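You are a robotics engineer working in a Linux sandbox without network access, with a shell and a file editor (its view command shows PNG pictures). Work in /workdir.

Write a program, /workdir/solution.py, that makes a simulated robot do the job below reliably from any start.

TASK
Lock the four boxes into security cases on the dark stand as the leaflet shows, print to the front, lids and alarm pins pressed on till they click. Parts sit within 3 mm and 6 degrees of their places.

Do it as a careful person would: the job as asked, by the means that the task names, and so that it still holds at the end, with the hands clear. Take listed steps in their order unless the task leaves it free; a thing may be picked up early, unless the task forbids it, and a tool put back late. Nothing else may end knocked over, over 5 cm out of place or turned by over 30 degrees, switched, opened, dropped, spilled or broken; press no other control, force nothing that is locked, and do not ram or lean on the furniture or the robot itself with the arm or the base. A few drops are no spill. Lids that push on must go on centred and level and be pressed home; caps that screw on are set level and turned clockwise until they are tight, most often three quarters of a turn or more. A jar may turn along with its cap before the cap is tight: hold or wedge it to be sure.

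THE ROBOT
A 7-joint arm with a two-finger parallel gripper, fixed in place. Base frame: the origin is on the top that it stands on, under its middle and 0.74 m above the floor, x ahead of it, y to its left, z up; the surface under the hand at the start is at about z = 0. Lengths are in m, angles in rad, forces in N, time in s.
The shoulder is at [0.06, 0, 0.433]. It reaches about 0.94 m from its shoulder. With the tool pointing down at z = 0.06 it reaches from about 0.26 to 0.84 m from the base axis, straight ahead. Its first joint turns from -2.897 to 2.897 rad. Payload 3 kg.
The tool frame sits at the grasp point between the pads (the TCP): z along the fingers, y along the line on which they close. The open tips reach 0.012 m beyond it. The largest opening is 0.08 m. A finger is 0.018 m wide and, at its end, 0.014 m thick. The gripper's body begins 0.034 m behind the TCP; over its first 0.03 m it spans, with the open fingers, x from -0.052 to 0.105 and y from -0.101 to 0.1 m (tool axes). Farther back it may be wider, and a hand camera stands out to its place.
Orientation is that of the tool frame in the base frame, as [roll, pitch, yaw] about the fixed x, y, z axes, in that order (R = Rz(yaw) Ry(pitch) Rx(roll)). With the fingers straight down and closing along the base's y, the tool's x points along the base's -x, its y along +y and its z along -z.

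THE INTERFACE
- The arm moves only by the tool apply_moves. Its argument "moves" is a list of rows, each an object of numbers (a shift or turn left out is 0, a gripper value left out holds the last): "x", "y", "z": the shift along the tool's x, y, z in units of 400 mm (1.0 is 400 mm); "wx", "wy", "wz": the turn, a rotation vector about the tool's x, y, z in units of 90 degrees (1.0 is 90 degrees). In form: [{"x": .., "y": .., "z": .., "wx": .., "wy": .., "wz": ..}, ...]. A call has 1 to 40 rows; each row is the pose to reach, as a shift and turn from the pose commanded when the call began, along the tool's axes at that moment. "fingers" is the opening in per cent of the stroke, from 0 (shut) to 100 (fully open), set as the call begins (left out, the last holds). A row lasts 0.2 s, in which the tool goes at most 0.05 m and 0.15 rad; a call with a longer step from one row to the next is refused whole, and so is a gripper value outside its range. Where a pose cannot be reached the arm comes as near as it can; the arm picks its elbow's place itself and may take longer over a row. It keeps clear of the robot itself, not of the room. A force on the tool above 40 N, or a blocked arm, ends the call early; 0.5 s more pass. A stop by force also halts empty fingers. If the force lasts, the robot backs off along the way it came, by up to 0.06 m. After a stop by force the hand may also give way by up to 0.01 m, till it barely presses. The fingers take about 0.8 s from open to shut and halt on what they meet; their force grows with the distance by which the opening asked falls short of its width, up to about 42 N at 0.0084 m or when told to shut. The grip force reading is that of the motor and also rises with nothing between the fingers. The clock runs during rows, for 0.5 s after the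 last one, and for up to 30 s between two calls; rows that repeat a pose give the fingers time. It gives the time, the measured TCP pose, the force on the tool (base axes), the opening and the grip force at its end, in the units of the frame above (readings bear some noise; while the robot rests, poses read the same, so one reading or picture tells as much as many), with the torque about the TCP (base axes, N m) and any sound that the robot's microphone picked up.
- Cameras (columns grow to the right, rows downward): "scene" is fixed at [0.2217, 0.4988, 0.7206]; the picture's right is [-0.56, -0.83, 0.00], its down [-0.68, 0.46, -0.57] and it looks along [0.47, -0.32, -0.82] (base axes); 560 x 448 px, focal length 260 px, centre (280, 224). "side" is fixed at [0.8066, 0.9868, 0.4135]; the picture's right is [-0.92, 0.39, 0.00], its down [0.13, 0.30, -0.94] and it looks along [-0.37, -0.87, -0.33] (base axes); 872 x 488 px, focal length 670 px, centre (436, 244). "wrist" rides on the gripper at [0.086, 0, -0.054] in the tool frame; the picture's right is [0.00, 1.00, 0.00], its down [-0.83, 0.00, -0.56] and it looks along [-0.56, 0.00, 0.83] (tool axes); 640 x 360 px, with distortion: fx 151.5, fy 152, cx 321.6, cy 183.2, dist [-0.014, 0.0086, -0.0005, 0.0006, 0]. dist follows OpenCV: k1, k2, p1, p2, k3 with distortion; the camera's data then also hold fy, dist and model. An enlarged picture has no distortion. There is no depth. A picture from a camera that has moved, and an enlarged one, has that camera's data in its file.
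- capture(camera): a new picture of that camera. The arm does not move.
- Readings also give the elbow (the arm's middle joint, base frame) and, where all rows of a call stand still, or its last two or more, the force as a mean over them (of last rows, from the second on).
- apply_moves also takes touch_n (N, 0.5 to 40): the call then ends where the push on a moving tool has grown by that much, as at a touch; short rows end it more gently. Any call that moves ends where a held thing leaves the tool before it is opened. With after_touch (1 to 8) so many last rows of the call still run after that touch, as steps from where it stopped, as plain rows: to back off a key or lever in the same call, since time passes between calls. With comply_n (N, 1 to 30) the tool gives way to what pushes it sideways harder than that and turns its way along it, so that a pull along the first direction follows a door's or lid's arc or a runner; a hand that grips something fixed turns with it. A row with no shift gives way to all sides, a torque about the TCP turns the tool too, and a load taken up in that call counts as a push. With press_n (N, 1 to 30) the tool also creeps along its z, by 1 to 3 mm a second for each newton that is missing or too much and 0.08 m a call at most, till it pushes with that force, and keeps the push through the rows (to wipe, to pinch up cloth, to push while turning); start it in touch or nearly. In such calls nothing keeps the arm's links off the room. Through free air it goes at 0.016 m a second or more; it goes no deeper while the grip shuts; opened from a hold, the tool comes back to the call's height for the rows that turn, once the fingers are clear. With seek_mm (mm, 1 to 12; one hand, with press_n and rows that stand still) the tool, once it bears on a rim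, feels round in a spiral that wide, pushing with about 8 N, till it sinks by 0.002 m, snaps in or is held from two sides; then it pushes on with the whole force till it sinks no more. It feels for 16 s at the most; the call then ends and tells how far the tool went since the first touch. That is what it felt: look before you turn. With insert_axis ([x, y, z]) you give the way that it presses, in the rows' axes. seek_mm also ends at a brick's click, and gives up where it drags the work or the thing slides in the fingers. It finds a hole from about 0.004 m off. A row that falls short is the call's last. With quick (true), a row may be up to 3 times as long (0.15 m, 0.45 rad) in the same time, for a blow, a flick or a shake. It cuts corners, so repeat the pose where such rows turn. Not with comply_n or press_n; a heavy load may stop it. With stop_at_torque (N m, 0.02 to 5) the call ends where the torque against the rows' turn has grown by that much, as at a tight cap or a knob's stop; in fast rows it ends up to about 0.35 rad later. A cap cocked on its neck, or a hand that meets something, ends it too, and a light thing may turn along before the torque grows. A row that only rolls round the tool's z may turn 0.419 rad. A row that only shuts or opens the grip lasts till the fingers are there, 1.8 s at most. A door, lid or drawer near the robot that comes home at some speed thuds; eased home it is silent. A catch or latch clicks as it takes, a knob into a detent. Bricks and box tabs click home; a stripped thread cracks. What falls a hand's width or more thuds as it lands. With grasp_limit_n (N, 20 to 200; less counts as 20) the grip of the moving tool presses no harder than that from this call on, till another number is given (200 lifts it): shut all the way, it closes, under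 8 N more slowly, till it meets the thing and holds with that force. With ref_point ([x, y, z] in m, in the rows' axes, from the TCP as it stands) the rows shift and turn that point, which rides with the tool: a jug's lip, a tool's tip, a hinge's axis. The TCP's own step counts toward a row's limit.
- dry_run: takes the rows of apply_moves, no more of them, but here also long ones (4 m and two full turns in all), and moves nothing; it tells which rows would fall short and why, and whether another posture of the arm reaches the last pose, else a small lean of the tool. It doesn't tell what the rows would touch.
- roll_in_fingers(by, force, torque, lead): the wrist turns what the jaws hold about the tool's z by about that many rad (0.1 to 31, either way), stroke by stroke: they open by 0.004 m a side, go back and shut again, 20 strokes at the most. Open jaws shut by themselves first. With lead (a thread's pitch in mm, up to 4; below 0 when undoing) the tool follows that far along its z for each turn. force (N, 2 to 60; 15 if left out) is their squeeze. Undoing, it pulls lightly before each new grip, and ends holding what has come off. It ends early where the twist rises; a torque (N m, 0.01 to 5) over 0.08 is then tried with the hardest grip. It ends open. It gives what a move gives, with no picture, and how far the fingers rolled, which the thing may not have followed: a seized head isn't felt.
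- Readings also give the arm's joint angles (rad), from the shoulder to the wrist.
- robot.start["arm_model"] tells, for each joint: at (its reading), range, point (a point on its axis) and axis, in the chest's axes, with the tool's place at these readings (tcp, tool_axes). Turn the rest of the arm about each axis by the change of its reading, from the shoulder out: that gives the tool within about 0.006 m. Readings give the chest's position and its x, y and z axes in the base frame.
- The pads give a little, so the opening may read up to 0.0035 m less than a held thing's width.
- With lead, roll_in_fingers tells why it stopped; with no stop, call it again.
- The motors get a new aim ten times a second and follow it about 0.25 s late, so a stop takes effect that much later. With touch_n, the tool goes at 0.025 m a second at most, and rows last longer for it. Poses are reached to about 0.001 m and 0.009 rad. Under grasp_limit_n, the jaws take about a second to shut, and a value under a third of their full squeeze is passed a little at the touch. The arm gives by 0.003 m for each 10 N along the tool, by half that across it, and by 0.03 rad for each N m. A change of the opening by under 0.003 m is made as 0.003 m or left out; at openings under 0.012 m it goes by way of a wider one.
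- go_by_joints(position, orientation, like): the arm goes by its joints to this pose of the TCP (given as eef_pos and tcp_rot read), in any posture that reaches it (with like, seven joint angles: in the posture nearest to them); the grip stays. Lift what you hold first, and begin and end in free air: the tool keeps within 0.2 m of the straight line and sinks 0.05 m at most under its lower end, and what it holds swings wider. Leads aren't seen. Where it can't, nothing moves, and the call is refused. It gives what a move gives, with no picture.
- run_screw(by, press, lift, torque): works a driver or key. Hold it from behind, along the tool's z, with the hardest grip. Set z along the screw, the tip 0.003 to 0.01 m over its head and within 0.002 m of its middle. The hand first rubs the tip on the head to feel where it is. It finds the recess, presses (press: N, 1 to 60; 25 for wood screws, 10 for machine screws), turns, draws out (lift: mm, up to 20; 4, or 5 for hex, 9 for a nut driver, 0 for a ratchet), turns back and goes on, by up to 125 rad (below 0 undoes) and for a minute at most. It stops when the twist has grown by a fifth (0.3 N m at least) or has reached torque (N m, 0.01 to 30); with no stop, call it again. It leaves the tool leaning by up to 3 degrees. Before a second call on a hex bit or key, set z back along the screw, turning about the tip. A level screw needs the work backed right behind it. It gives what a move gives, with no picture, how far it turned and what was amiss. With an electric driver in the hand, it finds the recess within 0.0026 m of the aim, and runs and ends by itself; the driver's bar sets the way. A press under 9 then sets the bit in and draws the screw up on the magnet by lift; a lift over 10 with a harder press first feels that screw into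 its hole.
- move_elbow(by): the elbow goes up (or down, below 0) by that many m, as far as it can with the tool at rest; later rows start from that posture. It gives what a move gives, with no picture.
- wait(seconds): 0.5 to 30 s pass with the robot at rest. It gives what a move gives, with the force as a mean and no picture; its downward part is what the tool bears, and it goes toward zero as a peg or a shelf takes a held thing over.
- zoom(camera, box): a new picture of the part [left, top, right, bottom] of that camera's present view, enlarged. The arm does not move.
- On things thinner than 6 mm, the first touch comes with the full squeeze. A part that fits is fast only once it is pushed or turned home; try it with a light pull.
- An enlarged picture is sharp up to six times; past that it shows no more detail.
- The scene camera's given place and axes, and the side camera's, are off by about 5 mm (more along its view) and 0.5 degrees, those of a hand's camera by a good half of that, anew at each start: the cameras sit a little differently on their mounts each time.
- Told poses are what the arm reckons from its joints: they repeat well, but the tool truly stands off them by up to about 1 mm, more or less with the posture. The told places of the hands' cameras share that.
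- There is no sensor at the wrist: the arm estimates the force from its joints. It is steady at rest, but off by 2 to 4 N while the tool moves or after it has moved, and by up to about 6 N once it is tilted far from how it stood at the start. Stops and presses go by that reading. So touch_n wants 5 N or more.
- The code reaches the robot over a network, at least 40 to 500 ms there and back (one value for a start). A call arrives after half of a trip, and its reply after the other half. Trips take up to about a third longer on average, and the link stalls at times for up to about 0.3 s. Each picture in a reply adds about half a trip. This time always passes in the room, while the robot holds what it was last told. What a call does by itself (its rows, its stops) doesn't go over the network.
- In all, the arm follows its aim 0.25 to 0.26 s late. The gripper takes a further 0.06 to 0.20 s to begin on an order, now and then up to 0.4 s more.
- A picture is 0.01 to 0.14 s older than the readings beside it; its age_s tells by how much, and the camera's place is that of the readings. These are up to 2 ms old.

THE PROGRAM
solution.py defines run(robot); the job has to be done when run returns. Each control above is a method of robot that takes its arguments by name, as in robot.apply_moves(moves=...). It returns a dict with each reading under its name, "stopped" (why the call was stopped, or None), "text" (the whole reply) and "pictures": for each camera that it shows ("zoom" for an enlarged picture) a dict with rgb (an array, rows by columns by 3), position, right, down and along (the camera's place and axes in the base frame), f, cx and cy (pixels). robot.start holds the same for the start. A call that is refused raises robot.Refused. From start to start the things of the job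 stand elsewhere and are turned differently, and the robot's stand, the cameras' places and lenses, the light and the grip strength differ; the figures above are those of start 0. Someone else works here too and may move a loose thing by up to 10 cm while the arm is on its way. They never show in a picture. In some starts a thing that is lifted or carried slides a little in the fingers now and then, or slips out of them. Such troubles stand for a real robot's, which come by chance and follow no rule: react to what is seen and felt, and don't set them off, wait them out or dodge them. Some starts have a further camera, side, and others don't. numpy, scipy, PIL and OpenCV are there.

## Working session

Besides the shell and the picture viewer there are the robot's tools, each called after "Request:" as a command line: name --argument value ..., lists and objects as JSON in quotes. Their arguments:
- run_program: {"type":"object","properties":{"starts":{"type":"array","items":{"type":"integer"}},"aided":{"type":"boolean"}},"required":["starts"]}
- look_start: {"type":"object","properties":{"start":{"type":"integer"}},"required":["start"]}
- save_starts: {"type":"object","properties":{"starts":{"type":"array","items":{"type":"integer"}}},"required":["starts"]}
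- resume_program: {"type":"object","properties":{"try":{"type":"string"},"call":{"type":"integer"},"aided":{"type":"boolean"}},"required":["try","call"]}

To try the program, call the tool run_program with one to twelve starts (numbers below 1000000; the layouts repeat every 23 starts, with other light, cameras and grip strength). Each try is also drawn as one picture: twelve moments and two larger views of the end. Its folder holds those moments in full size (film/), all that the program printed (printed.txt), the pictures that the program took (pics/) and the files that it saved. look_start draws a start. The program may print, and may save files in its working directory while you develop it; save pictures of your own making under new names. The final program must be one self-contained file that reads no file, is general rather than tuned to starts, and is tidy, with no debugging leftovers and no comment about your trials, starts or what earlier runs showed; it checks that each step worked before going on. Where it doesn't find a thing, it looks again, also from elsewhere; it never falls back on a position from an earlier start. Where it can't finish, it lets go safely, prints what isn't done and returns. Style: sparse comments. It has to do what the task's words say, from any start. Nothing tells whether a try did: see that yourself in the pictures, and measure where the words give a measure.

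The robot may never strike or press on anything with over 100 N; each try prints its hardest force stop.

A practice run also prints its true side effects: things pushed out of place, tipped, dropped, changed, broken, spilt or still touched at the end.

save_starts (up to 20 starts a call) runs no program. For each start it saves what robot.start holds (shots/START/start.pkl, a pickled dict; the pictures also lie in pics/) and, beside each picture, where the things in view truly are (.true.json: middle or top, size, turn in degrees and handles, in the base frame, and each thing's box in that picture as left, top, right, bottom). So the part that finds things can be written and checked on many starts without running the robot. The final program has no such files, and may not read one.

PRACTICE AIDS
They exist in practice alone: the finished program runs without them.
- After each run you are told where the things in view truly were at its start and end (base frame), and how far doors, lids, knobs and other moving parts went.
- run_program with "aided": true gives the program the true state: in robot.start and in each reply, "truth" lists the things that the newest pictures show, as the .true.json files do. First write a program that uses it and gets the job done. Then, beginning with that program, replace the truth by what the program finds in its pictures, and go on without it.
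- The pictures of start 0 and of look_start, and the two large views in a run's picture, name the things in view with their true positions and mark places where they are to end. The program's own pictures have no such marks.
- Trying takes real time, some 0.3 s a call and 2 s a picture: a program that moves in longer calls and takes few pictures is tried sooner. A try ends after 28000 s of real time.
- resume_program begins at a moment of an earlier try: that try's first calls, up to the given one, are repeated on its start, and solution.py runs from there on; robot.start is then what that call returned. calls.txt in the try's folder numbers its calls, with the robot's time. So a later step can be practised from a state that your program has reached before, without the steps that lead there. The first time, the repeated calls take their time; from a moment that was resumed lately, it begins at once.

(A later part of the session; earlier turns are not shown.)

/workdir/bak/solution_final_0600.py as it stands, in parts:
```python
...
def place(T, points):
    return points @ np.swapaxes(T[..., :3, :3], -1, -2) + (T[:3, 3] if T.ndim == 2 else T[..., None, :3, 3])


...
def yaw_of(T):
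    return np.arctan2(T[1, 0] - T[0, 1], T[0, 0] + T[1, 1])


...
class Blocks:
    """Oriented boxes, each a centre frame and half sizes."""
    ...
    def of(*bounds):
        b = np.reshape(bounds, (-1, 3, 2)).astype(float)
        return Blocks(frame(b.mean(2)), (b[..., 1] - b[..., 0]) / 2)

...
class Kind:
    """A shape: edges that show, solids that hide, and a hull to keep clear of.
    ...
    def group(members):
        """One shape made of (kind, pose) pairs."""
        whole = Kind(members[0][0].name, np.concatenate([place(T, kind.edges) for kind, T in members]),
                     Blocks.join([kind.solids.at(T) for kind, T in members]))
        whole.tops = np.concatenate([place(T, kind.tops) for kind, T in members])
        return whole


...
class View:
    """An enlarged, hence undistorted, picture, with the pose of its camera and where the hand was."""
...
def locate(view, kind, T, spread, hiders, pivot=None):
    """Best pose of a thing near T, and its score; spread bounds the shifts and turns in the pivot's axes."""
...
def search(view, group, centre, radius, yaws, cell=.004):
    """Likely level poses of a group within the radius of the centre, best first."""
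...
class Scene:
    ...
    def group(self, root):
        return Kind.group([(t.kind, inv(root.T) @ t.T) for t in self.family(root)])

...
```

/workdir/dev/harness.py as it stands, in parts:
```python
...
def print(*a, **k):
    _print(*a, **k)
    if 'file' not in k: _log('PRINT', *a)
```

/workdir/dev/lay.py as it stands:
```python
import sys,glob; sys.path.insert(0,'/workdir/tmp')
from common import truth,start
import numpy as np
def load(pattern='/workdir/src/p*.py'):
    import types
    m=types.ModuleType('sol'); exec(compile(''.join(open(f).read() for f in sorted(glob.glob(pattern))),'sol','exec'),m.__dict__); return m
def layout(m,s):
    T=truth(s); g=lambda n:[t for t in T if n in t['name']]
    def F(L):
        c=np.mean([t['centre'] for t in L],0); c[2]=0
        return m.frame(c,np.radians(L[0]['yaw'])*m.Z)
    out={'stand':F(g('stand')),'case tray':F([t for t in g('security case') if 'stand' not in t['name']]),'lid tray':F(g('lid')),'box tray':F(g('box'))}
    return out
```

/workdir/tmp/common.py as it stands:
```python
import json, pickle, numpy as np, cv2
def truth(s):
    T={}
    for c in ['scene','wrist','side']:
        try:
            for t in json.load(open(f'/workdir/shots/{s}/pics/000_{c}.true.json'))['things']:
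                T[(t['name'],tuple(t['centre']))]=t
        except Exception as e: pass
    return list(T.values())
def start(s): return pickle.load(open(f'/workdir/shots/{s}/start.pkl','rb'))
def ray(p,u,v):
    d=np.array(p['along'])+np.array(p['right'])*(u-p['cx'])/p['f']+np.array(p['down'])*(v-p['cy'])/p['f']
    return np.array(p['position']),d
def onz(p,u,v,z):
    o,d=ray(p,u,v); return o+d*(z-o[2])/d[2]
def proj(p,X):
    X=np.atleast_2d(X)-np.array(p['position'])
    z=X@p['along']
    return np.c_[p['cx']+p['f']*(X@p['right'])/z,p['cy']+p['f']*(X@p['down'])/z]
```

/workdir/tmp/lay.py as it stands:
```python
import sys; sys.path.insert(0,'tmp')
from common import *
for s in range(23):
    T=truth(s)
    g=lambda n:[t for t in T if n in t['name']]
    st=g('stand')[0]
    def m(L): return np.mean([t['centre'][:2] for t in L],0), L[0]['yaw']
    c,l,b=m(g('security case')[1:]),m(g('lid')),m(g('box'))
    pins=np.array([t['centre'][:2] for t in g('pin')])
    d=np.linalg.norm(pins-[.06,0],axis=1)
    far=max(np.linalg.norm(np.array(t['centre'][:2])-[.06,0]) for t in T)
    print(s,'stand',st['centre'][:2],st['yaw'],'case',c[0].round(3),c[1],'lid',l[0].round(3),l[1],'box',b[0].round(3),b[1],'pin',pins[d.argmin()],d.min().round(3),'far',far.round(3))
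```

```bash
cd /workdir; ls dev; cat dev/main.py; cat dev/harness.py
```

```text
P1.pkl
aided.py
build.sh
bx.py
cal.py
dd.py
dims.py
drops.py
dsheet.py
ed.py
fake.py
fakes.sh
flips.py
geo.py
h1.py
h2.py
h3.py
h4.py
harness.py
lay.py
lg.sh
lidtest.py
m1.py
m2.py
m3.py
m4.py
m5.py
main.py
mkresume.py
p9probe.py
p9probe2.py
pics.py
pindrop.py
pk.py
plan_test.py
plug.py
pn.py
probe.py
rehunt.py
resume.py
rooms.py
s1.py
s2.py
s3.py
sc.py
show.py
st.py
sum.sh
t10.py
t11.py
t12.py
t13.py
t14.py
t15.py
t16.py
t17.py
t18.py
t19.py
t20.py
t21.py
t22.py
t23.py
t24.py
t25.py
t26.py
t27.py
t28.py
t29.py
t30.py
t31.py
t32.py
t40.py
t41.py
t42.py
t43.py
t44.py
t45.py
t46.py
t50.py
t51.py
t9.py
tests.py
trayedge.py
trayedge2.py
upset.py
v1.py
v2.py
v3.py
view.py
w2.py
wall.py
_run = run
def run(robot):
    try: _run(_Robot(robot))
    finally:
        import resource; _log('peak MB', resource.getrusage(resource.RUSAGE_SELF).ru_maxrss // 1024, resource.getrlimit(resource.RLIMIT_AS))
        _log('correction', _d(np.eye(4), _JOB[-1].scene.correction))
        _pk.dump(_REC, open('rec.pkl', 'wb')); _pk.dump(_STATES, open('states.pkl', 'wb'))
_work = Job.work
def _w2(self):
    try: _work(self)
    except Exception:
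        import traceback; _log('PRINT TRACEBACK', traceback.format_exc()); raise
Job.work = _w2


# ======== development harness
import pickle as _pk, time as _time
_LOG = open('log.txt', 'w'); _REC = []; _Z = [0]
np.set_printoptions(suppress=True, linewidth=200)
def _log(*a):
    print(*a, file=_LOG); _LOG.flush()
def _d(A, B):
    D = inv(A) @ B
    return np.r_[D[:3, 3] * 1e3, turn_of(D) * 1e3].round(1)
def _w(A, B):
    return np.r_[(B - A)[:3, 3] * 1e3, turn_of(B @ inv(A)) * 1e3].round(1)
class _Robot:
    def __init__(s, r): s.r = r; s.start = r.start; s.Refused = r.Refused; s.n = 0; s.last = r.start; s.truth = r.start.get('truth')
    def __getattr__(s, name):
        def call(**kw):
            s.n += 1
            try: rep = getattr(s.r, name)(**kw)
            except s.r.Refused as e:
                _log(f'  #{s.n} {name} REFUSED', e); raise
            if name == 'zoom':
                _Z[0] += 1; s.truth = rep.get('truth')
                rep['pictures']['zoom']['index'] = _Z[0]
            elif 'time_s' in rep:
                s.last = rep
                extra = [l for l in rep['text'].split('\n') if l.split(':')[0] not in ('time_s', 'eef_pos', 'tcp_rot', 'wrist_force', 'ft_torque', 'grip_width', 'gripper_force', 'joint angles', 'elbow', 'chest position', 'chest axes', 'mean force', 'stopped') and not l.startswith(('joints allow', 'stops so far', 'hardest press'))]
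                if extra or rep['stopped']: _log(f'  #{s.n} EXTRA', rep['stopped'], extra)
            return rep
        return call
_follow, _swing, _locate, _vinit = Arm.follow, Arm.swing, locate, View.__init__
def _f(self, poses, opening=None, **o):
    ok = None
    try:
        ok = _follow(self, poses, opening, **o)
        return ok
    finally:
        _log(f'  #{self.robot.n} t{self.robot.last["time_s"]:.0f} n{len(poses)} z{poses[-1][2,3]*1e3:.1f}', '' if opening is None else f'o{opening*1e3:.0f}', '' if ok else 'FAIL', _w(poses[-1], self.T), 'F', self.force.round(0), f'w{self.width*1e3:.1f}', *o.values())
def _s(self, q):
    try: _swing(self, q)
    finally: _log(f'  #{self.robot.n} t{self.robot.last["time_s"]:.0f} swing', (self.T[:3,3]*1e3).round(), q.round(1), 'dq', np.abs(q - self.q).max().round(2), f'w{self.width*1e3:.1f}')
def _vi(self, picture, correction=np.eye(4), hand=Blocks.of()):
    _vinit(self, picture, correction, hand); self.index = picture.get('index'); self.correction = correction
def locate(view, kind, T, spread, hiders, pivot=None):
    R, score = _locate(view, kind, T, spread, hiders, pivot)
    if spread[1] == .0012: return R, score
    P = T if pivot is None else pivot
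    _log(f'  see[{view.index}] {kind.name} {score:.2f}', _d(P, R @ inv(T) @ P), f'f{view.f:.0f}', (R[:3, 3]*1e3).round(1), round(np.degrees(yaw_of(R)), 1))
    _REC.append(dict(index=view.index, correction=view.correction, kind=kind.name, T=T, R=R, score=score, spread=spread, hiders=(hiders.T, hiders.half), pivot=pivot, edges=kind.edges, solids=(kind.solids.T, kind.solids.half), rounds=kind.rounds))
    return R, score
Arm.follow, Arm.swing, View.__init__ = _f, _s, _vi
def _wrap(cls, name, fmt):
    old = getattr(cls, name)
    def new(self, *a, **k):
        t0 = _time.process_time(); _log(f'{name}', fmt(self, *a, **k)); r = old(self, *a, **k); dt = _time.process_time() - t0
        if dt > 2: _log(f'  ({name} cpu {dt:.1f})')
        return r
    setattr(cls, name, new)
_wrap(Job, 'pick', lambda s, p: f'{p.part.kind.name} cost {p.cost:.2f} tcp {(p.grip[:3, 3] * 1e3).round()} x {p.grip[:3, 0].round(2)}' + ('' if p.step.final else f' ASIDE up {p.step.home()[2, :3].round(1)} at {(p.step.home()[:3, 3] * 1e3).round()}'))
_fh = Scene.find_held
def _find_held(self, view, part, trust):
    T, P, acc, got = part.T, self.arm.T, self.accept, []
    self.accept = lambda t, R, s: got.append((R, s)) or acc(t, R, s)
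    try: ok = _fh(self, view, part, trust)
    finally: del self.accept
    R, score = got[0]; kind = part.kind; hiders = self.hiders(view, part)
    _log(f'  held[{view.index}] {kind.name} {score:.2f}', _d(P, R @ inv(T) @ P), ok)
    _REC.append(dict(index=view.index, correction=view.correction, kind=kind.name, T=T, R=R, score=score, spread=(.011, .0006, .011, .012, .28, .012), hiders=(hiders.T, hiders.half), pivot=P, edges=kind.edges, solids=(kind.solids.T, kind.solids.half), rounds=kind.rounds))
    return ok
Scene.find_held = _find_held
_wrap(Job, 'slide', lambda s, p: f'{_d(p.part.T, p.step.home())} cost {p.cost:.2f}')
_wrap(Job, 'put', lambda s, *a: '')
_wrap(Scene, 'review', lambda s, *a: '')
_wrap(Planner, 'regrasp', lambda s, p, *a: f'{p.kind.name} direct {a[1].cost if len(a) > 1 else None}')
_wrap(Job, 'push_home', lambda s, p, *a: p.kind.name)
_wrap(Scene, 'search_round', lambda s, p, c, *a: f'{p.kind.name} {(c * 1e3).round()}')
_hunt = hunt; _HUNTS = []
def hunt(clues, kind, solids, centre, radius, ceiling, guesses):
    t0 = _time.process_time(); T, score = _hunt(clues, kind, solids, centre, radius, ceiling, guesses)
    _log(f'  HUNT {[c.view.index for c in clues]} {kind.name} {score:.2f} at', (place(T, kind.hull.T[0, :3, 3]) * 1e3).round(), 'up', T[2, :3].round(2), f'ceil {ceiling:.3f} cpu {_time.process_time() - t0:.0f}')
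    for c in clues:
        _REC.append(dict(index=c.view.index, correction=c.view.correction, kind=kind.name, T=T, R=T, score=score, hiders=(c.hiders.T, c.hiders.half), edges=kind.edges, solids=(kind.solids.T, kind.solids.half), rounds=kind.rounds, hand=(c.view.hand.T, c.view.hand.half), hunt=(centre, radius, ceiling, guesses), state=_state(_JOB[0]), pivot=None))
    return T, score
_JOB = []; _jinit = Job.__init__
def _ji(self, robot):
    _jinit(self, robot); _JOB.append(self)
Job.__init__ = _ji
_KINDS = {k.name: k for k in [*ORDER, STAND, LEAFLET, *TRAYS]}
_STATES = {}
def _state(job):
    sc = job.scene
    return dict(things=[(t.kind.name, t.T.tolist(), sc.things.index(t.seat) if t.seat else None, {k: v for k, v in vars(t).items() if isinstance(v, (bool, int))}) for t in sc.things], correction=sc.correction.tolist(), mount=sc.mount.tolist())
def _restore(job, st):
    sc = job.scene; sc.things = [Thing(_KINDS[n], np.array(T)) for n, T, _, _ in st['things']]
    for t, (_, _, k, flags) in zip(sc.things, st['things']):
        t.seat = None if k is None else sc.things[k]; vars(t).update(flags)
    sc.correction, sc.mount = np.array(st['correction']), np.array(st['mount'])
    sc.stand, sc.leaflet = sc.things[:2]; sc.trays = {t.kind.name: t for t in sc.things if t.kind in TRAYS}
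_advance = Job.advance
def _adv(self):
    _STATES[self.arm.robot.n] = _state(self); _log(f'== advance after call {self.arm.robot.n}')
    return _advance(self)
Job.advance = _adv
_print = print
def print(*a, **k):
    _print(*a, **k)
    if 'file' not in k: _log('PRINT', *a)
```

```bash
cd /workdir/runs/041_start308; awk '{printf "%s:%s:%s  ", $1,$2,substr($4,1,2)} NR%12==0{print ""}' calls.txt | head -21; echo; ls pics/*.png | sed 's/pics.//; s/_zoom.png//' | tr '\n' ' '; cat pics/$(ls pics | grep zoom.json | head -1); cat ../../dev/fake.py | head -80
```

```text
1:2.0:ap  2:13.3:zo  3:20.9:zo  4:26.8:zo  5:32.6:go  6:32.7:zo  7:38.1:go  8:38.3:zo  9:42.8:ap  10:45.2:go  11:47.9:go  12:48.0:zo  
13:48.5:zo  14:52.5:go  15:52.6:zo  16:53.2:zo  17:53.8:zo  18:54.1:zo  19:54.4:zo  20:54.8:zo  21:55.8:zo  22:56.6:zo  23:63.7:go  24:63.8:zo  
25:67.6:go  26:67.8:zo  27:69.0:ap  28:70.7:ap  29:72.2:ap  30:75.7:ap  31:77.2:ap  32:79.5:ap  33:83.8:go  34:84.0:zo  35:84.3:zo  36:84.7:zo  
37:85.4:zo  38:86.3:zo  39:89.4:go  40:89.6:zo  41:90.7:ap  42:92.6:ap  43:97.7:go  44:97.9:zo  45:98.3:zo  46:98.7:zo  47:99.3:zo  48:100.2:zo  
49:109.0:go  50:109.1:zo  51:110.8:ap  52:112.2:ap  53:113.3:ap  54:115.2:ap  55:116.0:ap  56:117.1:ap  57:119.9:go  58:120.0:zo  59:125.1:go  60:125.2:zo  
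61:129.4:go  62:129.6:zo  63:162.4:go  64:162.6:zo  65:167.4:go  66:167.5:zo  67:197.7:ap  68:203.5:go  69:203.7:zo  70:204.1:zo  71:204.4:zo  72:205.2:zo  
73:206.1:zo  74:206.4:zo  75:210.3:go  76:211.8:ap  77:211.9:zo  78:213.2:ap  79:215.2:ap  80:216.8:ap  81:218.7:ap  82:220.8:go  83:222.1:ap  84:222.2:zo  
85:224.2:ap  86:226.4:ap  87:228.2:ap  88:229.2:ap  89:230.5:ap  90:230.7:zo  91:234.8:go  92:235.1:zo  93:236.6:ap  94:238.2:ap  95:239.5:ap  96:246.1:ap  
97:248.1:go  98:250.0:go  99:252.4:go  100:254.7:go  101:256.6:go  102:257.8:ap  103:258.0:zo  104:260.0:ap  105:262.3:ap  106:263.5:ap  107:264.6:ap  108:265.8:ap  
109:266.0:zo  110:284.7:ap  111:287.2:go  112:289.8:go  113:291.2:ap  114:291.4:zo  115:292.9:ap  116:294.5:ap  117:296.3:ap  118:298.9:ap  119:302.7:go  120:304.4:ap  
121:304.6:zo  122:306.7:ap  123:308.9:ap  124:309.9:ap  125:311.2:ap  126:311.3:zo  127:326.3:ap  128:330.8:go  129:332.2:ap  130:332.4:zo  131:333.8:ap  132:335.5:ap  
133:337.3:ap  134:339.9:ap  135:344.0:go  136:345.6:ap  137:345.8:zo  138:348.3:ap  139:350.8:ap  140:352.0:ap  141:353.3:ap  142:353.5:zo  143:367.2:ap  144:370.0:go  
145:371.1:ap  146:371.2:zo  147:372.8:ap  148:374.4:ap  149:376.0:ap  150:378.5:ap  151:381.6:go  152:383.1:ap  153:383.3:zo  154:385.7:ap  155:387.7:ap  156:389.3:ap  
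157:390.4:ap  158:391.6:ap  159:391.8:zo  160:394.9:go  161:395.0:zo  162:396.3:ap  163:398.0:ap  164:399.6:ap  165:401.2:ap  166:402.8:go  167:403.0:zo  168:405.6:ap  
169:407.7:ap  170:409.3:ap  171:410.4:ap  172:411.6:ap  173:411.8:zo  174:424.6:go  175:424.7:zo  176:426.0:ap  177:427.7:ap  178:429.6:ap  179:435.7:ap  180:438.6:go  
181:440.6:go  182:442.4:go  183:444.3:ap  184:444.5:zo  185:447.1:ap  186:449.4:ap  187:453.1:ap  188:454.1:ap  189:455.4:ap  190:455.5:zo  191:463.2:ap  192:467.8:go  
193:468.0:zo  194:469.4:ap  195:470.9:ap  196:472.6:ap  197:485.8:ap  198:488.8:go  199:490.5:go  200:493.1:go  201:494.4:ap  202:494.5:zo  203:496.9:ap  204:499.1:ap  
205:502.8:ap  206:503.9:ap  207:505.1:ap  208:505.3:zo  209:524.0:ap  210:527.6:go  211:530.1:go  212:531.8:go  213:533.8:go  214:535.8:go  215:537.1:ap  216:537.3:zo  
217:538.7:ap  218:540.4:ap  219:542.1:ap  220:546.7:ap  221:548.1:go  222:549.9:go  223:553.1:go  224:554.9:go  225:556.1:ap  226:556.3:zo  227:558.5:ap  228:560.5:ap  
229:561.6:ap  230:561.7:zo  231:564.0:ap  232:566.1:ap  233:567.2:ap  234:567.4:zo  235:569.5:ap  236:572.0:ap  237:573.1:ap  238:573.2:zo  239:575.6:ap  240:577.8:ap  
241:579.1:ap  242:579.3:zo  243:581.6:ap  244:583.8:ap  245:586.1:ap  246:587.2:ap  247:588.4:ap  248:588.6:zo  249:596.3:ap  250:599.7:go  251:600.9:ap  252:601.1:zo  

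000_scene.png 000_side.png 000_wrist.png 002 004 006 010 013 018 019 022 023 024 025 026 027 028 029 032 034 045 046 047 048 049 052 057 058 059 060 061 064 073 076 078 081 083 087 088 089 090 091 092 096 104 110 113 125 132 138 146 151 156 164 169 174 181 188 190 196 203 205 216 222 226 236 242 251 262 266 270 274 278 285 289 301 307 309 321 331 337 348 354 364 372 384 393 405 411 423 429 441 447 453 456 462 468 470 476 483 485 491 497 500 506 512 514 520 527 529 535 541 544 550 556 558 564 570 573 579 585 587 593 599 602 608 614 {"position": [0.3914, 0.0741, 0.3883], "right": [0.002, 1.0, 0.0004], "down": [0.8265, -0.0019, 0.563], "along": [0.563, -0.0009, -0.8265], "f": 570.7, "cx": 1135.3, "cy": 678.9, "age_s": 0.044}"""kinematic stand-in for the robot, to catch exceptions and try the planner: no vision"""
import sys,time; sys.path.insert(0,'/workdir/dev')
from lay import *
import os
D=f'/tmp/fk{os.getpid()}'; os.makedirs(D,exist_ok=True); os.chdir(D)
import types
def go(s):
    m=types.ModuleType('sol'); exec(compile(open('/workdir/solution.py').read(),'/workdir/solution.py','exec'),m.__dict__)
    Rot=m.Rotation
    class R:
        class Refused(Exception): pass
        def __init__(r):
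            r.start=dict(start(s)); r.start['truth']=truth(s); r.q=np.array(r.start['joint angles']); r.T=m.forward(r.q)[0]; r.w=.08; r.t=0; r.last_open=.08
        def rep(r,text=''): return dict(eef_pos=r.T[:3,3],tcp_rot=Rot.from_matrix(r.T[:3,:3]).as_euler('xyz'),wrist_force=np.zeros(3),grip_width=r.w,stopped=None,text=text or 'time_s: 0',time_s=r.t,**{'joint angles':r.q})
        def apply_moves(r,moves,fingers=None,**k):
            assert 1<=len(moves)<=40
            T0=r.T; P=T0
            for mv in moves:
                T=T0@m.frame([mv[a]*.4 for a in 'xyz'],[mv['w'+a]*np.pi/2 for a in 'xyz']); d,a=m.apart(P,T); assert d<.05 and a<.15,(d,a); P=T
                q=m.track(T,r.q)
                if q is None or np.abs(q-r.q).max()>.6: print('   unreachable row',T[:3,3].round(3)); break
                r.q,r.T=q,T; r.t+=.2
            r.t+=.8
            if fingers is None and 'touch_n' not in k and len(moves)<=3 and moves[-1]['z']>.005: return r.rep('heard: snap')
            if fingers is not None:
                r.w=fingers*.0008 if fingers else r.hold(); r.last_open=r.w
            return r.rep()
        def hold(r): return r.last_open-.012 if r.last_open<.0799 else .072
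        def go_by_joints(r,position,orientation,like):
            r.t+=1.2+np.abs(r.q-like).max()*1.3; r.q=np.array(like); r.T=m.forward(r.q)[0]; return r.rep()
        def zoom(r,camera,box):
            r.t+=.6; p=dict(r.start['pictures']['wrist']); p['rgb']=p['rgb'][:20,:20]; return dict(pictures=dict(zoom=p),text='')
    m._locate=lambda view,kind,T,*a:(T,1); m.Scene.find_held=lambda *a:True; m.Scene.calibrate=lambda *a:True
    LL=layout(m,s); LL['leaflet']=LL['lid tray']@m.frame((.1,.075,0))
    def seek(self,root,*a):
        if not root.troubles: self.shift(root,LL[root.kind.name])
        return 1
    m.Scene.seek=seek
    m.View.__init__.__globals__['edge_field']=lambda im:(im[...,:2],1)
    r=R(); t0=time.time()
    m._print=lambda *a,**k: print(*a,**k) if 'file' in k or not str(a[0]).startswith('All') else None
    m.run(r); out=''
    L=open('log.txt').read().split('\n'); open(f'/tmp/fk/log{s}.txt','w').write('\n'.join(L))
    print(s,out,'robot s',round(r.t),'cpu',round(time.time()-t0),'swings',sum('swing' in l for l in L),' '.join(l.split('cost ')[1].split()[0]+'A'*('ASIDE' in l) for l in L if 'cost ' in l),flush=True)
for s in map(int,sys.argv[1:]): go(s)
```

```bash
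cd /workdir; for r in runs/*; do s=${r##*start}; if [[ "$s" =~ ^[0-9]+$ ]] && (( s % 23 == 9 )); then echo $r; grep -h "^slide\|PRINT" $r/log.txt 2>/dev/null | head -8; fi; done
```

```text
runs/008_start9
PRINT it does not go in
PRINT TROUBLE still holding
runs/012_start9
PRINT the tall box jams
PRINT the tall box did not end in its place
PRINT the tall box jams
PRINT the tall box did not end in its place
PRINT the tall box jams
PRINT the arm fell short of its aim
PRINT no place to set the pin down
PRINT no place to set the pin down
runs/014_start9
runs/023_start9
runs/024_start9
runs/025_start9
runs/026_start9
runs/027_start32
slide [-12.  24.   0.   0.   0. 120.] cost 2.07
PRINT the part slipped out of the fingers
PRINT no grip on the pin
PRINT no grip on the pin
PRINT no grip on the pin
PRINT no grip on the pin
PRINT Not in place: 1 x pin.
runs/027_start55
slide [-12.  24.   0.  -0.   0. 120.] cost 2.07
slide [-12.   6.   0.  -0.   0.  90.] cost 2.03
PRINT no grip on the pin
PRINT no grip on the pin
PRINT no grip on the pin
PRINT no grip on the pin
PRINT Not in place: 1 x pin.
runs/028_start9
runs/029_start101
slide [-18.  24.   0.   0.  -0. 120.] cost 2.07
slide [-0.  6.  0. -0. -0. 90.] cost 2.03
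PRINT the wide case does not go in
PRINT All four boxes are locked in their cases.
runs/029_start78
slide [-12.  24.   0.   0.   0. 120.] cost 2.07
slide [ -0.   6.   0.  -0.   0. 120.] cost 2.05
slide [-6.  6.  0. -0.  0. 60.] cost 2.05
PRINT All four boxes are locked in their cases.
runs/037_start239
slide [-12.  24.  -0.   0.   0. 120.] cost 2.07
slide [-12.   6.  -0.   0.   0.  90.] cost 2.04
PRINT the arm fell short of its aim
PRINT All four boxes are locked in their cases.
runs/041_start308
```

```bash
cd /workdir; cat > dev/t60.py <<'E'
import sys,json,importlib.util,numpy as np
from PIL import Image
s=importlib.util.spec_from_file_location('m','/workdir/bak/solution_final_0600.py');m=importlib.util.module_from_spec(s);s.loader.exec_module(m)
R='/workdir/runs/041_start308/pics/'
ims=[]
for k in ('010','013','034','045','052','057','104','205'):
    p=json.load(open(R+k+'_zoom.json')); im=Image.open(R+k+'_zoom.png').convert('RGB'); p['rgb']=np.array(im); ims.append(im.resize((480,int(480*im.height/im.width))))
    v=m.View(p); g=m.Kind.group([(m.STAND,np.eye(4))])
    fits=[m.locate(v,g,T,m.ROUGH,m.Blocks.of()) for T in m.search(v,g,np.array([.28,-.01,0]),.12,np.radians(-143)+np.arange(-.6,.6,.087))]
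    T,sc=max(fits,key=lambda f:f[1]); h=m.place(T,np.array([.107,-.04,0]))
    print(k,round(sc,2),(T[:3,3]*1e3).round(),round(np.degrees(m.yaw_of(T)),1),'hole from axis',round(np.linalg.norm((h-m.SHOULDER)[:2])*1e3))
S=Image.new('RGB',(480*3,2*330))
for i,im in enumerate(ims[2:]): S.paste(im,(480*(i%3),330*(i//3)))
S.save('/workdir/tmp/a.png')
E
python3 dev/t60.py
```

```text
010 0.87 [272. -21.  -1.] -143.7 hole from axis 115
013 0.86 [279. -22.  -2.] -143.5 hole from axis 122
034 0.75 [277. -20.  -3.] -143.6 hole from axis 119
045 0.86 [296. -32.  -3.] -141.1 hole from axis 145
052 0.73 [280.  -4.  -3.] -142.5 hole from axis 117
057 0.87 [282.  -7.  -3.] -142.5 hole from axis 119
104 0.59 [280.  -4.  -3.] -142.7 hole from axis 116
205 0.24 [ 294. -114.   -0.] -133.3 hole from axis 211
```

View /workdir/tmp/a.png

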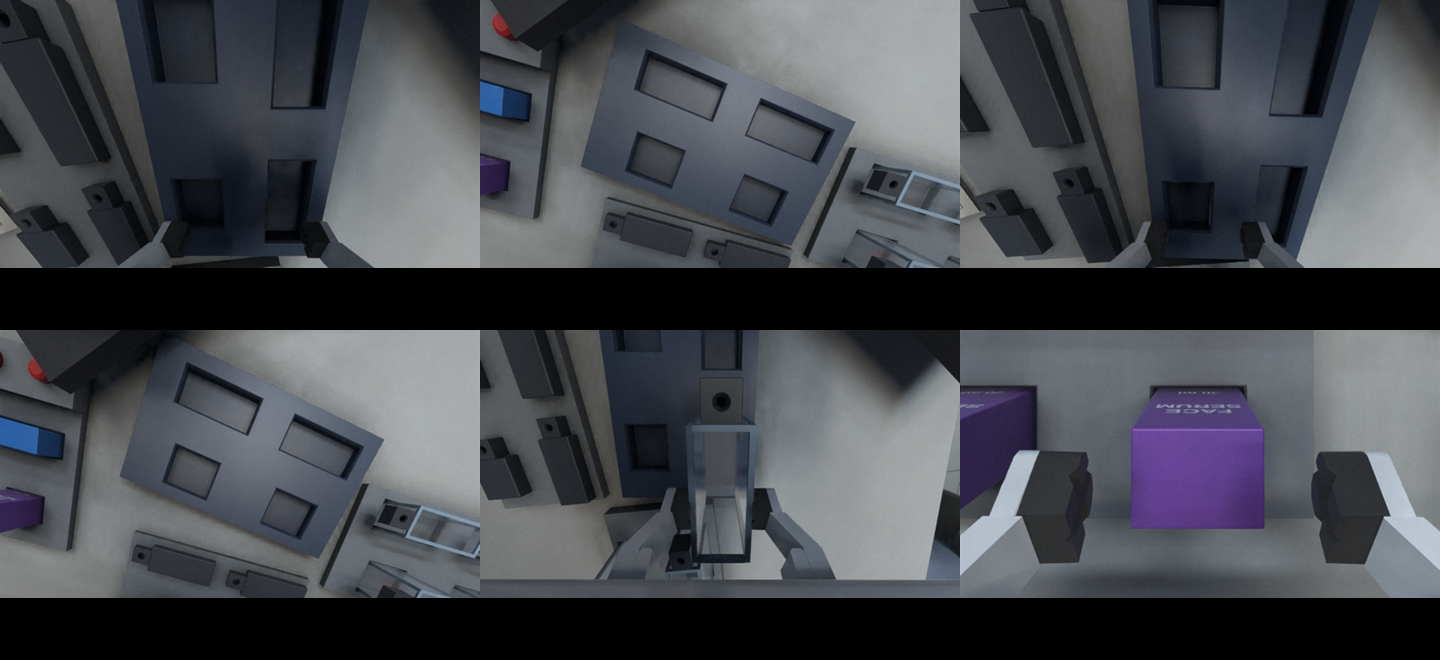

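```bash
cd /workdir; for r in runs/0[1-4]*; do if [ -f $r/printed.txt ]; then grep -h "not where it was\|missed" $r/printed.txt | sort | uniq -c | sed "s|^|$r |"; fi; done
```

```text
runs/010_start0       1 the tall box is not where it was
runs/015_start40       1 the wide lid is not where it was
runs/016_start40       4 the pin is not where it was
runs/017_start24       1 the wide lid is not where it was
runs/032_start71       4 the pin is not where it was
runs/034_start69       1 the tall box is not where it was
runs/034_start69       5 the tall lid is not where it was
runs/034_start69       1 the wide case is not where it was
runs/034_start71       2 the box tray is not where it was
runs/034_start71       1 the fingers missed the wide box
runs/034_start71       1 the tall box is not where it was
runs/034_start71       2 the tall case is not where it was
runs/034_start71       7 the tall lid is not where it was
runs/034_start71      21 the wide case is not where it was
runs/034_start71       1 the wide lid is not where it was
runs/034_start83       1 the tall box is not where it was
runs/034_start83       2 the tall case is not where it was
runs/034_start83       2 the tall lid is not where it was
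runs/034_start83       8 the wide case is not where it was
runs/034_start83       1 the wide lid is not where it was
runs/035_start69       2 the stand is not where it was
runs/035_start69       1 the tall box is not where it was
runs/035_start69       1 the tall lid is not where it was
runs/035_start71       1 the fingers missed the tall case
runs/035_start71       6 the pin is not where it was
runs/035_start71       2 the stand is not where it was
runs/035_start71       1 the tall box is not where it was
runs/035_start71       5 the tall case is not where it was
runs/035_start71       1 the tall lid is not where it was
runs/035_start71       1 the wide case is not where it was
runs/035_start76       2 the stand is not where it was
runs/035_start76       1 the tall box is not where it was
runs/035_start76       1 the tall lid is not where it was
runs/035_start83       2 the fingers missed the tall box
runs/035_start83       3 the stand is not where it was
runs/035_start83       1 the tall box is not where it was
runs/035_start83       1 the tall case is not where it was
runs/035_start83       1 the tall lid is not where it was
runs/038_start244       1 the wide lid is not where it was
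runs/039_start248       6 the fingers missed the tall lid
runs/040_start267       1 the fingers missed the wide lid
runs/041_start308       1 the stand is not where it was
```

```bash
cd /workdir; cat dev/lay.py; cat dev/ed.py; for r in runs/029_start101 runs/029_start78 runs/037_start239; do echo == $r; grep -n "^slide\|see.*stand \|^pick" $r/log.txt | head -16 | cut -c1-150; done
```

```text
import sys,glob; sys.path.insert(0,'/workdir/tmp')
from common import truth,start
import numpy as np
def load(pattern='/workdir/src/p*.py'):
    import types
    m=types.ModuleType('sol'); exec(compile(''.join(open(f).read() for f in sorted(glob.glob(pattern))),'sol','exec'),m.__dict__); return m
def layout(m,s):
    T=truth(s); g=lambda n:[t for t in T if n in t['name']]
    def F(L):
        c=np.mean([t['centre'] for t in L],0); c[2]=0
        return m.frame(c,np.radians(L[0]['yaw'])*m.Z)
    out={'stand':F(g('stand')),'case tray':F([t for t in g('security case') if 'stand' not in t['name']]),'lid tray':F(g('lid')),'box tray':F(g('box'))}
    return out
def sub(p,a,b,n=1):
    p='/workdir/'+p if '/' in p else __import__('glob').glob(f'/workdir/src/{p}*.py')[0]
    s=open(p).read(); assert s.count(a)>=1,(p,a); assert n!=1 or s.count(a)==1,(p,a,s.count(a)); open(p,'w').write(s.replace(a,b))
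== runs/029_start101
2:  see[None] stand 0.80 [-1.7 -0.8 -0.8  1.  -0.7 34.6] f242 [267.  -30.4  -0.8] -143.1
3:  see[None] stand 0.54 [  0.7   2.    0.3  -0.1  -0.3 -27.4] f242 [265.2 -34.    0.3] 37.8
4:  see[None] stand 0.51 [ -0.6  -3.3   0.    0.1  -0.5 -31. ] f242 [ 407.9 -137.4    0. ] -131.9
5:  see[None] stand 0.41 [ 3.1 -5.6 -0.8 -0.1 -0.2 -7.3] f152 [ 419.9 -130.2   -0.8] -135.6
6:  see[None] stand 0.34 [-5.1  4.4  0.9 -0.3  0.1 -1.3] f152 [ 415.3 -132.4    0.9] 44.2
7:  see[None] stand 0.19 [-1.6 -6.7  0.4  0.2  0.2  2.1] f152 [ 780.  -496.5    0.4] 134.2
8:  see[None] stand 0.53 [ -4.5   3.1   1.4   0.5   0.7 -24. ] f670 [ 431.4 -135.     1.4] -136.5
9:  see[None] stand 0.47 [  3.1  -1.3   1.2  -1.5  -0.6 -12.8] f670 [ 429.1 -134.8    1.2] 43.6
10:  see[None] stand 0.35 [ 2.7 -0.7  0.1  0.5  2.9 26.3] f670 [291.3 -21.    0.1] -143.6
59:  see[6] stand 0.79 [-0.3  0.7 -1.5 -1.4 -3.5  5.1] f458 [271.6 -22.8  -1.5] -143.4
60:  see[6] stand 0.45 [ 0.4 -1.1 -0.6 -0.1  1.9 -4.5] f458 [271.9 -23.   -0.6] 36.6
61:  see[6] stand 0.23 [ 5.1 -5.1  0.2  0.4 -0.  69.7] f458 [301.8 -16.7   0.2] 29.8
63:  see[6] stand 0.79 [ 0.4 -0.3 -2.1 -4.7 -7.   0.9] f458 [271.1 -22.8  -2.1] -143.3
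65:  see[8] stand 0.78 [ 1.   0.6 -1.  -5.4 -2.1 14.2] f448 [273.1 -20.5  -1. ] -143.1
66:  see[8] stand 0.44 [-1.1 -0.6 -0.8  5.6  2.9  4.8] f448 [273.1 -20.5  -0.8] 36.9
67:  see[8] stand 0.29 [ -1.4  -8.9  -0.4   1.2  -0.5 -71.4] f448 [347.2 -86.5  -0.4] 42.5
== runs/029_start78
2:  see[None] stand 0.75 [ 3.3  1.4  0.  -0.   1.4 29.4] f288 [276.1 -19.    0. ] -143.4
3:  see[None] stand 0.49 [ -1.3   1.1   0.3   0.3  -0.8 -32. ] f288 [276.3 -20.    0.3] 37.5
4:  see[None] stand 0.51 [ -2.5   2.3   0.4  -0.1   0.4 -20.9] f288 [ 417.4 -131.9    0.4] -136.3
5:  see[None] stand 0.53 [  1.1  -0.8  -1.3  -0.2  -0.1 -12.4] f152 [ 416.6 -132.3   -1.3] -135.8
6:  see[None] stand 0.41 [ 3.2 -0.1  0.  -0.2  0.2 57. ] f152 [ 424.3 -129.8    0. ] 47.6
7:  see[None] stand 0.25 [  0.5   2.5  -0.3   0.2  -0.3 -19.5] f152 [ 680.1 -686.6   -0.3] -46.5
8:  see[None] stand 0.52 [ -0.2  -4.    0.    0.8   2.7 -54.5] f609 [275.6 -20.8   0. ] -143.2
9:  see[None] stand 0.38 [  3.6   1.1  -0.3   0.6  -3.1 -44.7] f609 [276.1 -20.9  -0.3] 36.8
10:  see[None] stand 0.52 [ -4.6  -0.1   1.1   0.3   0.2 -63. ] f609 [ 417.2 -128.7    1.1] -138.7
43:  see[2] stand 0.86 [ 0.8 -0.8 -3.5  1.   0.3  4. ] f434 [279.  -22.8  -3.5] -143.7
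44:  see[2] stand 0.56 [-2.4  1.  -4.2  0.3 -5.6 11.2] f434 [277.6 -23.6  -4.2] 36.1
45:  see[2] stand 0.47 [ 0.1  5.6 -1.  -1.  -0.9 76.4] f434 [305.3  -6.2  -1. ] 34.9
47:  see[2] stand 0.88 [ 1.5 -0.5 -6.  -5.7  1.7 -1. ] f434 [277.4 -23.3  -6. ] -143.8
49:  see[4] stand 0.87 [-0.8  0.4 -1.5 -0.6 -0.5 11.2] f448 [276.3 -22.5  -1.5] -143.3
50:  see[4] stand 0.49 [ 0.7 -0.5 -1.3  1.1  0.8  1.9] f448 [276.3 -22.6  -1.3] 36.7
51:  see[4] stand 0.35 [ -2.  -11.3  -0.7   0.6  -1.1 -74.7] f448 [350.2 -87.9  -0.7] 42.3
== runs/037_start239
2:  see[None] stand 0.81 [-0.7  1.  -1.1  1.  -0.9 26.7] f257 [271.2 -24.4  -1.1] -143.6
3:  see[None] stand 0.51 [ -0.    2.7  -0.5  -0.2   1.5 -31.1] f257 [272.2 -25.9  -0.5] 37.5
4:  see[None] stand 0.47 [ -5.8  -0.1   0.3  -0.2  -0.1 -52.6] f257 [ 413.7 -139.6    0.3] -133.2
5:  see[None] stand 0.56 [-11.3   8.   -0.6  -0.4  -0.3   1.3] f152 [ 419.6 -129.7   -0.6] -135.1
6:  see[None] stand 0.51 [ 12.   -3.7  -0.8   0.1  -1.1 -47.2] f152 [ 416.6 -129.3   -0.8] 46.6
7:  see[None] stand 0.15 [ 0.4 -8.2  0.4 -0.  -0.   5.7] f152 [ 904.1 -242.5    0.4] 129.4
8:  see[None] stand 0.62 [ 4.   2.6  1.3 -0.7  5.8 32.3] f565 [280.2 -20.4   1.3] -143.3
9:  see[None] stand 0.48 [-5.7 -1.3  0.8 -0.8  0.7 -8.2] f565 [ 421.2 -131.1    0.8] -135.6
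10:  see[None] stand 0.37 [-4.  -3.   0.9  0.8 -4.7 37.9] f565 [280.4 -20.8   0.9] 36.5
56:  see[6] stand 0.86 [-0.1 -1.1 -0.4 -1.9  3.6 17.7] f433 [278.6 -23.4  -0.4] -143.1
57:  see[6] stand 0.51 [-0.1  1.   0.2  2.6 -4.8  7.6] f433 [278.5 -23.6   0.2] 36.9
58:  see[6] stand 0.42 [-0.1  3.1  0.7  1.1 -0.7 87.4] f433 [305.5  -5.7   0.7] 35.3
60:  see[6] stand 0.86 [-0.  -0.  -0.3 -3.7  6.2 -0.5] f433 [278.6 -23.4  -0.3] -143.1
64:  see[8] stand 0.84 [-0.4 -2.1 -1.4 -2.5 -0.3 10.1] f472 [273.8 -21.6  -1.4] -143.1
65:  see[8] stand 0.46 [ 0.2  2.1 -1.4  3.  -0.9 -0.2] f472 [273.7 -21.7  -1.4] 36.9
66:  see[8] stand 0.29 [ -0.6 -11.5   1.4   0.2  -1.5 -46.8] f472 [350.8 -87.8   1.4] 44.2
```

```bash
cd /workdir; for r in runs/029_start101 runs/029_start78 runs/037_start239; do echo == $r; grep -A13 "^slide" $r/log.txt | grep -v "see\[" | cut -c1-170; done; grep -l "40 N\|above 40" runs/0[2-4]*/log.txt | head -20;  grep -h "EXTRA" runs/0[34]*/log.txt | sed 's/^ *#[0-9]* //; s/row [0-9]*/row N/g' | cut -c1-90 | sort | uniq -c | sort -rn | head
```

```text
== runs/029_start101
slide [-18.  24.   0.   0.  -0. 120.] cost 2.07
  #26 t70 swing [330.  22.  69.] [ 0.3  0.5 -0.2  2.9 -0.3  0.1 -0.2] dq 0.01 w80.0
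  #28 t71 n2 z47.1 o52  [-0.5  0.4 -0.1  1.6  0.3 -3.5] F [-1. -1. -0.] w51.9
  #29 t72 n5 z27.1   [-0.1  0.2  0.1  1.6  0.3 -3.5] F [-2. -3.  2.] w51.9 9
  #30 t74 n1 z27.1 o0  [ 0.3 -0.1  0.2  1.   1.1  0.5] F [-2. -2.  2.] w41.2
  #31 t78 n17 z28.8   [ -2.3  -0.1  -1.9  -2.    4.5 -26. ] F [-7. -1. -5.] w42.3
  #32 t79 n1 z28.8 o52  [ -2.1   0.1  -2.   -1.3   3.7 -23. ] F [-3. -2. -1.] w52.2
== advance after call 32
  #33 t81 n8 z180.9   [ 0.1 -0.3 -0.1 -0.   2.3 -2. ] F [-2. -1. -1.] w52.2
review 
  #34 t86 swing [334. -81. 276.] [-0.4 -0.4  0.1  2.9  0.1  0.9  0.1] dq 0.02 w52.2
--
slide [-0.  6.  0. -0. -0. 90.] cost 2.03
  #40 t90 swing [350.  20.  68.] [ 0.3  0.5 -0.   2.8  0.4 -0.1 -0.8] dq 0.01 w52.2
  #42 t91 n2 z46.3 o52  [ 0.1  0.3 -0.7  3.3  5.  -1.3] F [ 0. -3.  1.] w52.2
  #43 t93 n5 z26.3   [ 0.1  0.2 -0.3  4.6  3.4 -1.3] F [-1. -2.  1.] w52.2 9
  #44 t94 n1 z26.3 o0  [ 0.2  0.1 -0.1  3.   2.2  1.9] F [-0. -2.  1.] w41.2
  #45 t95 n2 z28.0   [ -0.8  -0.5  -1.5  -0.1   2.4 -27.1] F [-1.  0. -3.] w41.8
  #46 t96 n1 z28.0 o52  [ 0.4 -0.6  0.3 -0.1  2.4  0.9] F [-1. -3. -1.] w51.9
== advance after call 46
  #47 t98 n8 z177.8   [ 0.1  0.1 -0.5 -1.   1.6  1. ] F [-2. -0. -0.] w51.9
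review 
  #48 t104 swing [334. -82. 275.] [-0.4 -0.4  0.1  2.9  0.1  0.9  0.1] dq 0.02 w51.9
== runs/029_start78
slide [-12.  24.   0.   0.   0. 120.] cost 2.07
  #18 t50 swing [330.  20.  69.] [ 0.3  0.5 -0.2  2.8 -0.3  0.1 -0.2] dq 0.01 w79.9
  #20 t52 n2 z46.8 o52  [-0.4  0.1 -0.7 -0.5 -2.5  2.6] F [-0.  2.  1.] w51.8
  #21 t53 n4 z26.8   [-0.   0.1 -0.2  0.7 -4.1  2.6] F [-1.  0.  2.] w51.8 9
  #22 t55 n1 z26.8 o0  [ 0.3  0.  -0.2  0.7 -4.1  2.6] F [-1.  0.  2.] w41.4
  #23 t58 n14 z28.8   [ -1.8  -0.4  -2.3   0.    2.3 -21.8] F [-2.  2. -3.] w42.8
  #24 t59 n1 z28.8 o52  [ 0.2  0.   0.3  1.4  0.8 -0.8] F [0. 1. 1.] w51.8
== advance after call 24
  #25 t61 n8 z178.6   [-0.3 -0.1  0.1  1.4  0.8 -0.8] F [-1.  1.  1.] w51.8
review 
  #26 t66 swing [336. -82. 276.] [-0.4 -0.4  0.1  2.9  0.1  0.9  0.1] dq 0.02 w51.8
--
slide [ -0.   6.   0.  -0.   0. 120.] cost 2.05
  #32 t70 swing [348.  15.  69.] [ 0.4  0.5 -0.2  2.8  0.   0.1 -0.5] dq 0.05 w51.8
  #34 t71 n2 z46.8 o52  [-0.4 -0.2 -0.1 -0.9  0.2 -0.6] F [0. 0. 3.] w51.8
  #35 t73 n4 z26.8   [-0.3 -0.1  0.2 -0.9  0.2 -0.6] F [0. 0. 2.] w51.8 9
  #36 t74 n1 z26.8 o0  [-0.1 -0.3  0.2  0.3 -1.4  2.4] F [0. 1. 2.] w41.4
  #37 t75 n3 z28.8   [ -1.3  -0.5  -1.6  -0.9  -1.3 -28.3] F [-2.  1.  2.] w42.1
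  #38 t76 n1 z28.8 o52  [-0.  -0.1  0.2 -0.9 -1.3 -2.3] F [-1. -0.  1.] w52.2
== advance after call 38
  #39 t78 n8 z178.7   [ 0.6 -0.1  0.1  0.5 -2.8 -2.3] F [-1.  1.  0.] w52.2
review 
  #40 t83 swing [336. -80. 275.] [-0.4 -0.4  0.1  2.9  0.1  0.9  0.1] dq 0.01 w52.2
--
slide [-6.  6.  0. -0.  0. 60.] cost 2.05
  #46 t88 swing [346.  17.  68.] [ 0.3  0.5  0.   2.8  0.6 -0.1 -1. ] dq 0.02 w52.2
  #48 t90 n2 z46.1 o52  [ 0.3  0.1 -0.4  1.   1.2 -0.9] F [ 0. -0.  1.] w52.2
  #49 t91 n5 z26.1   [ 0.5  0.2 -0.1  2.3 -0.3 -0.9] F [-1.  2.  2.] w52.2 9
  #50 t93 n1 z26.1 o0  [ 0.4 -0.  -0.1  2.3 -0.3  1.1] F [-1.  1.  3.] w41.4
  #51 t94 n6 z28.0   [ -2.5  -0.4  -1.8  -6.5   6.  -18.3] F [-3. -1. -4.] w41.8
  #52 t96 n1 z28.0 o52  [ -2.1   0.1  -1.8  -5.1   4.6 -19.3] F [-0.  0.  2.] w51.5
== advance after call 52
  #53 t98 n8 z179.9   [-0.5 -0.3 -0.1  1.8 -1.3 -2.4] F [0. 0. 0.] w51.5
review 
  #54 t104 swing [336. -80. 274.] [-0.4 -0.4  0.1  2.9  0.1  0.9  0.1] dq 0.01 w51.5
== runs/037_start239
slide [-12.  24.  -0.   0.   0. 120.] cost 2.07
  #28 t70 swing [330.  21.  68.] [ 0.3  0.5 -0.2  2.8 -0.3  0.1 -0.2] dq 0.0 w80.1
  #30 t71 n2 z47.8 o52  [-0.4 -0.2  0.3  1.1 -0.  -2.7] F [ 1. -0.  3.] w52.0
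  #31 t73 n5 z27.8   [ 0.1 -0.1  0.   2.3 -1.6 -2.7] F [-0.  0.  3.] w52.0 9
  #32 t75 n1 z27.8 o0  [ 0.  -0.1  0.   2.3 -1.6 -0.7] F [ 0. -1.  4.] w41.3
  #33 t78 n13 z28.8   [ -2.5  -0.3  -1.3  -1.3   6.5 -21.7] F [-9.  2.  1.] w42.8
  #34 t80 n1 z28.8 o52  [ -2.2  -0.2  -1.3   0.1   7.8 -24.2] F [-3.  0.  1.] w51.5
== advance after call 34
  #35 t82 n8 z180.4   [-0.1 -0.3 -0.2  1.9 -2.8  0.3] F [-0. -0.  1.] w51.5
review 
  #36 t87 swing [334. -81. 275.] [-0.4 -0.4  0.1  2.9  0.1  0.9  0.1] dq 0.02 w51.5
--
slide [-12.   6.  -0.   0.   0.  90.] cost 2.04
  #42 t93 swing [345.  15.  68.] [ 0.2  0.5  0.   2.8  0.6 -0.1 -1. ] dq 0.01 w51.5
  #44 t94 n2 z46.5 o52  [-0.1 -0.  -0.2  1.7  3.2 -3.6] F [0. 2. 1.] w51.5
  #45 t96 n5 z26.5   [-0.2  0.3  0.   1.7  3.2 -2.6] F [-1. -1.  2.] w51.5 9
  #46 t97 n1 z26.5 o0  [ 0.   0.2 -0.1  1.4  0.4 -0.4] F [-0. -1.  2.] w41.3
  #47 t100 n8 z28.0   [ -2.6  -0.8  -1.8  -2.8   4.  -23.6] F [-7. -3. -6.] w41.7
  #48 t101 n1 z28.0 o52  [ -2.2  -0.5  -1.8  -4.4   2.5 -25.3] F [-0. -1. -1.] w51.7
== advance after call 48
  #49 t104 n8 z179.9   [-0.4 -0.3 -0.  -2.4  0.3 -1.3] F [ 0. -0. -0.] w51.7
review 
  #50 t110 swing [334. -81. 275.] [-0.4 -0.4  0.1  2.9  0.1  0.9  0.1] dq 0.01 w51.7
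runs/024_start9/log.txt
runs/025_start9/log.txt
runs/032_start71/log.txt
runs/034_start71/log.txt
    337 EXTRA None ['heard: snap']
     65 EXTRA stopped in row N: the force on the tool changed by as much as was asked; the command
     15 EXTRA stopped in row N: the held thing left the tool; the commanded pose is now the measur
      5 EXTRA stopped in row N: the force on the tool passed its limit at 42 N (the readings are f
      4 EXTRA stopped in row N: the force on the tool passed its limit at 43 N (the readings are f
      2 EXTRA the held thing left the tool; the commanded pose is now the measured one []
      2 EXTRA stopped in row N: the force on the tool passed its limit at 40 N (the readings are f
      1 EXTRA the held thing left the tool; the commanded pose is now the measured one ['heard: th
      1 EXTRA the force on the tool passed its limit at 46 N (the readings are from after the stop
      1 EXTRA stopped in row N: the force on the tool passed its limit at 41 N (the readings are f
```

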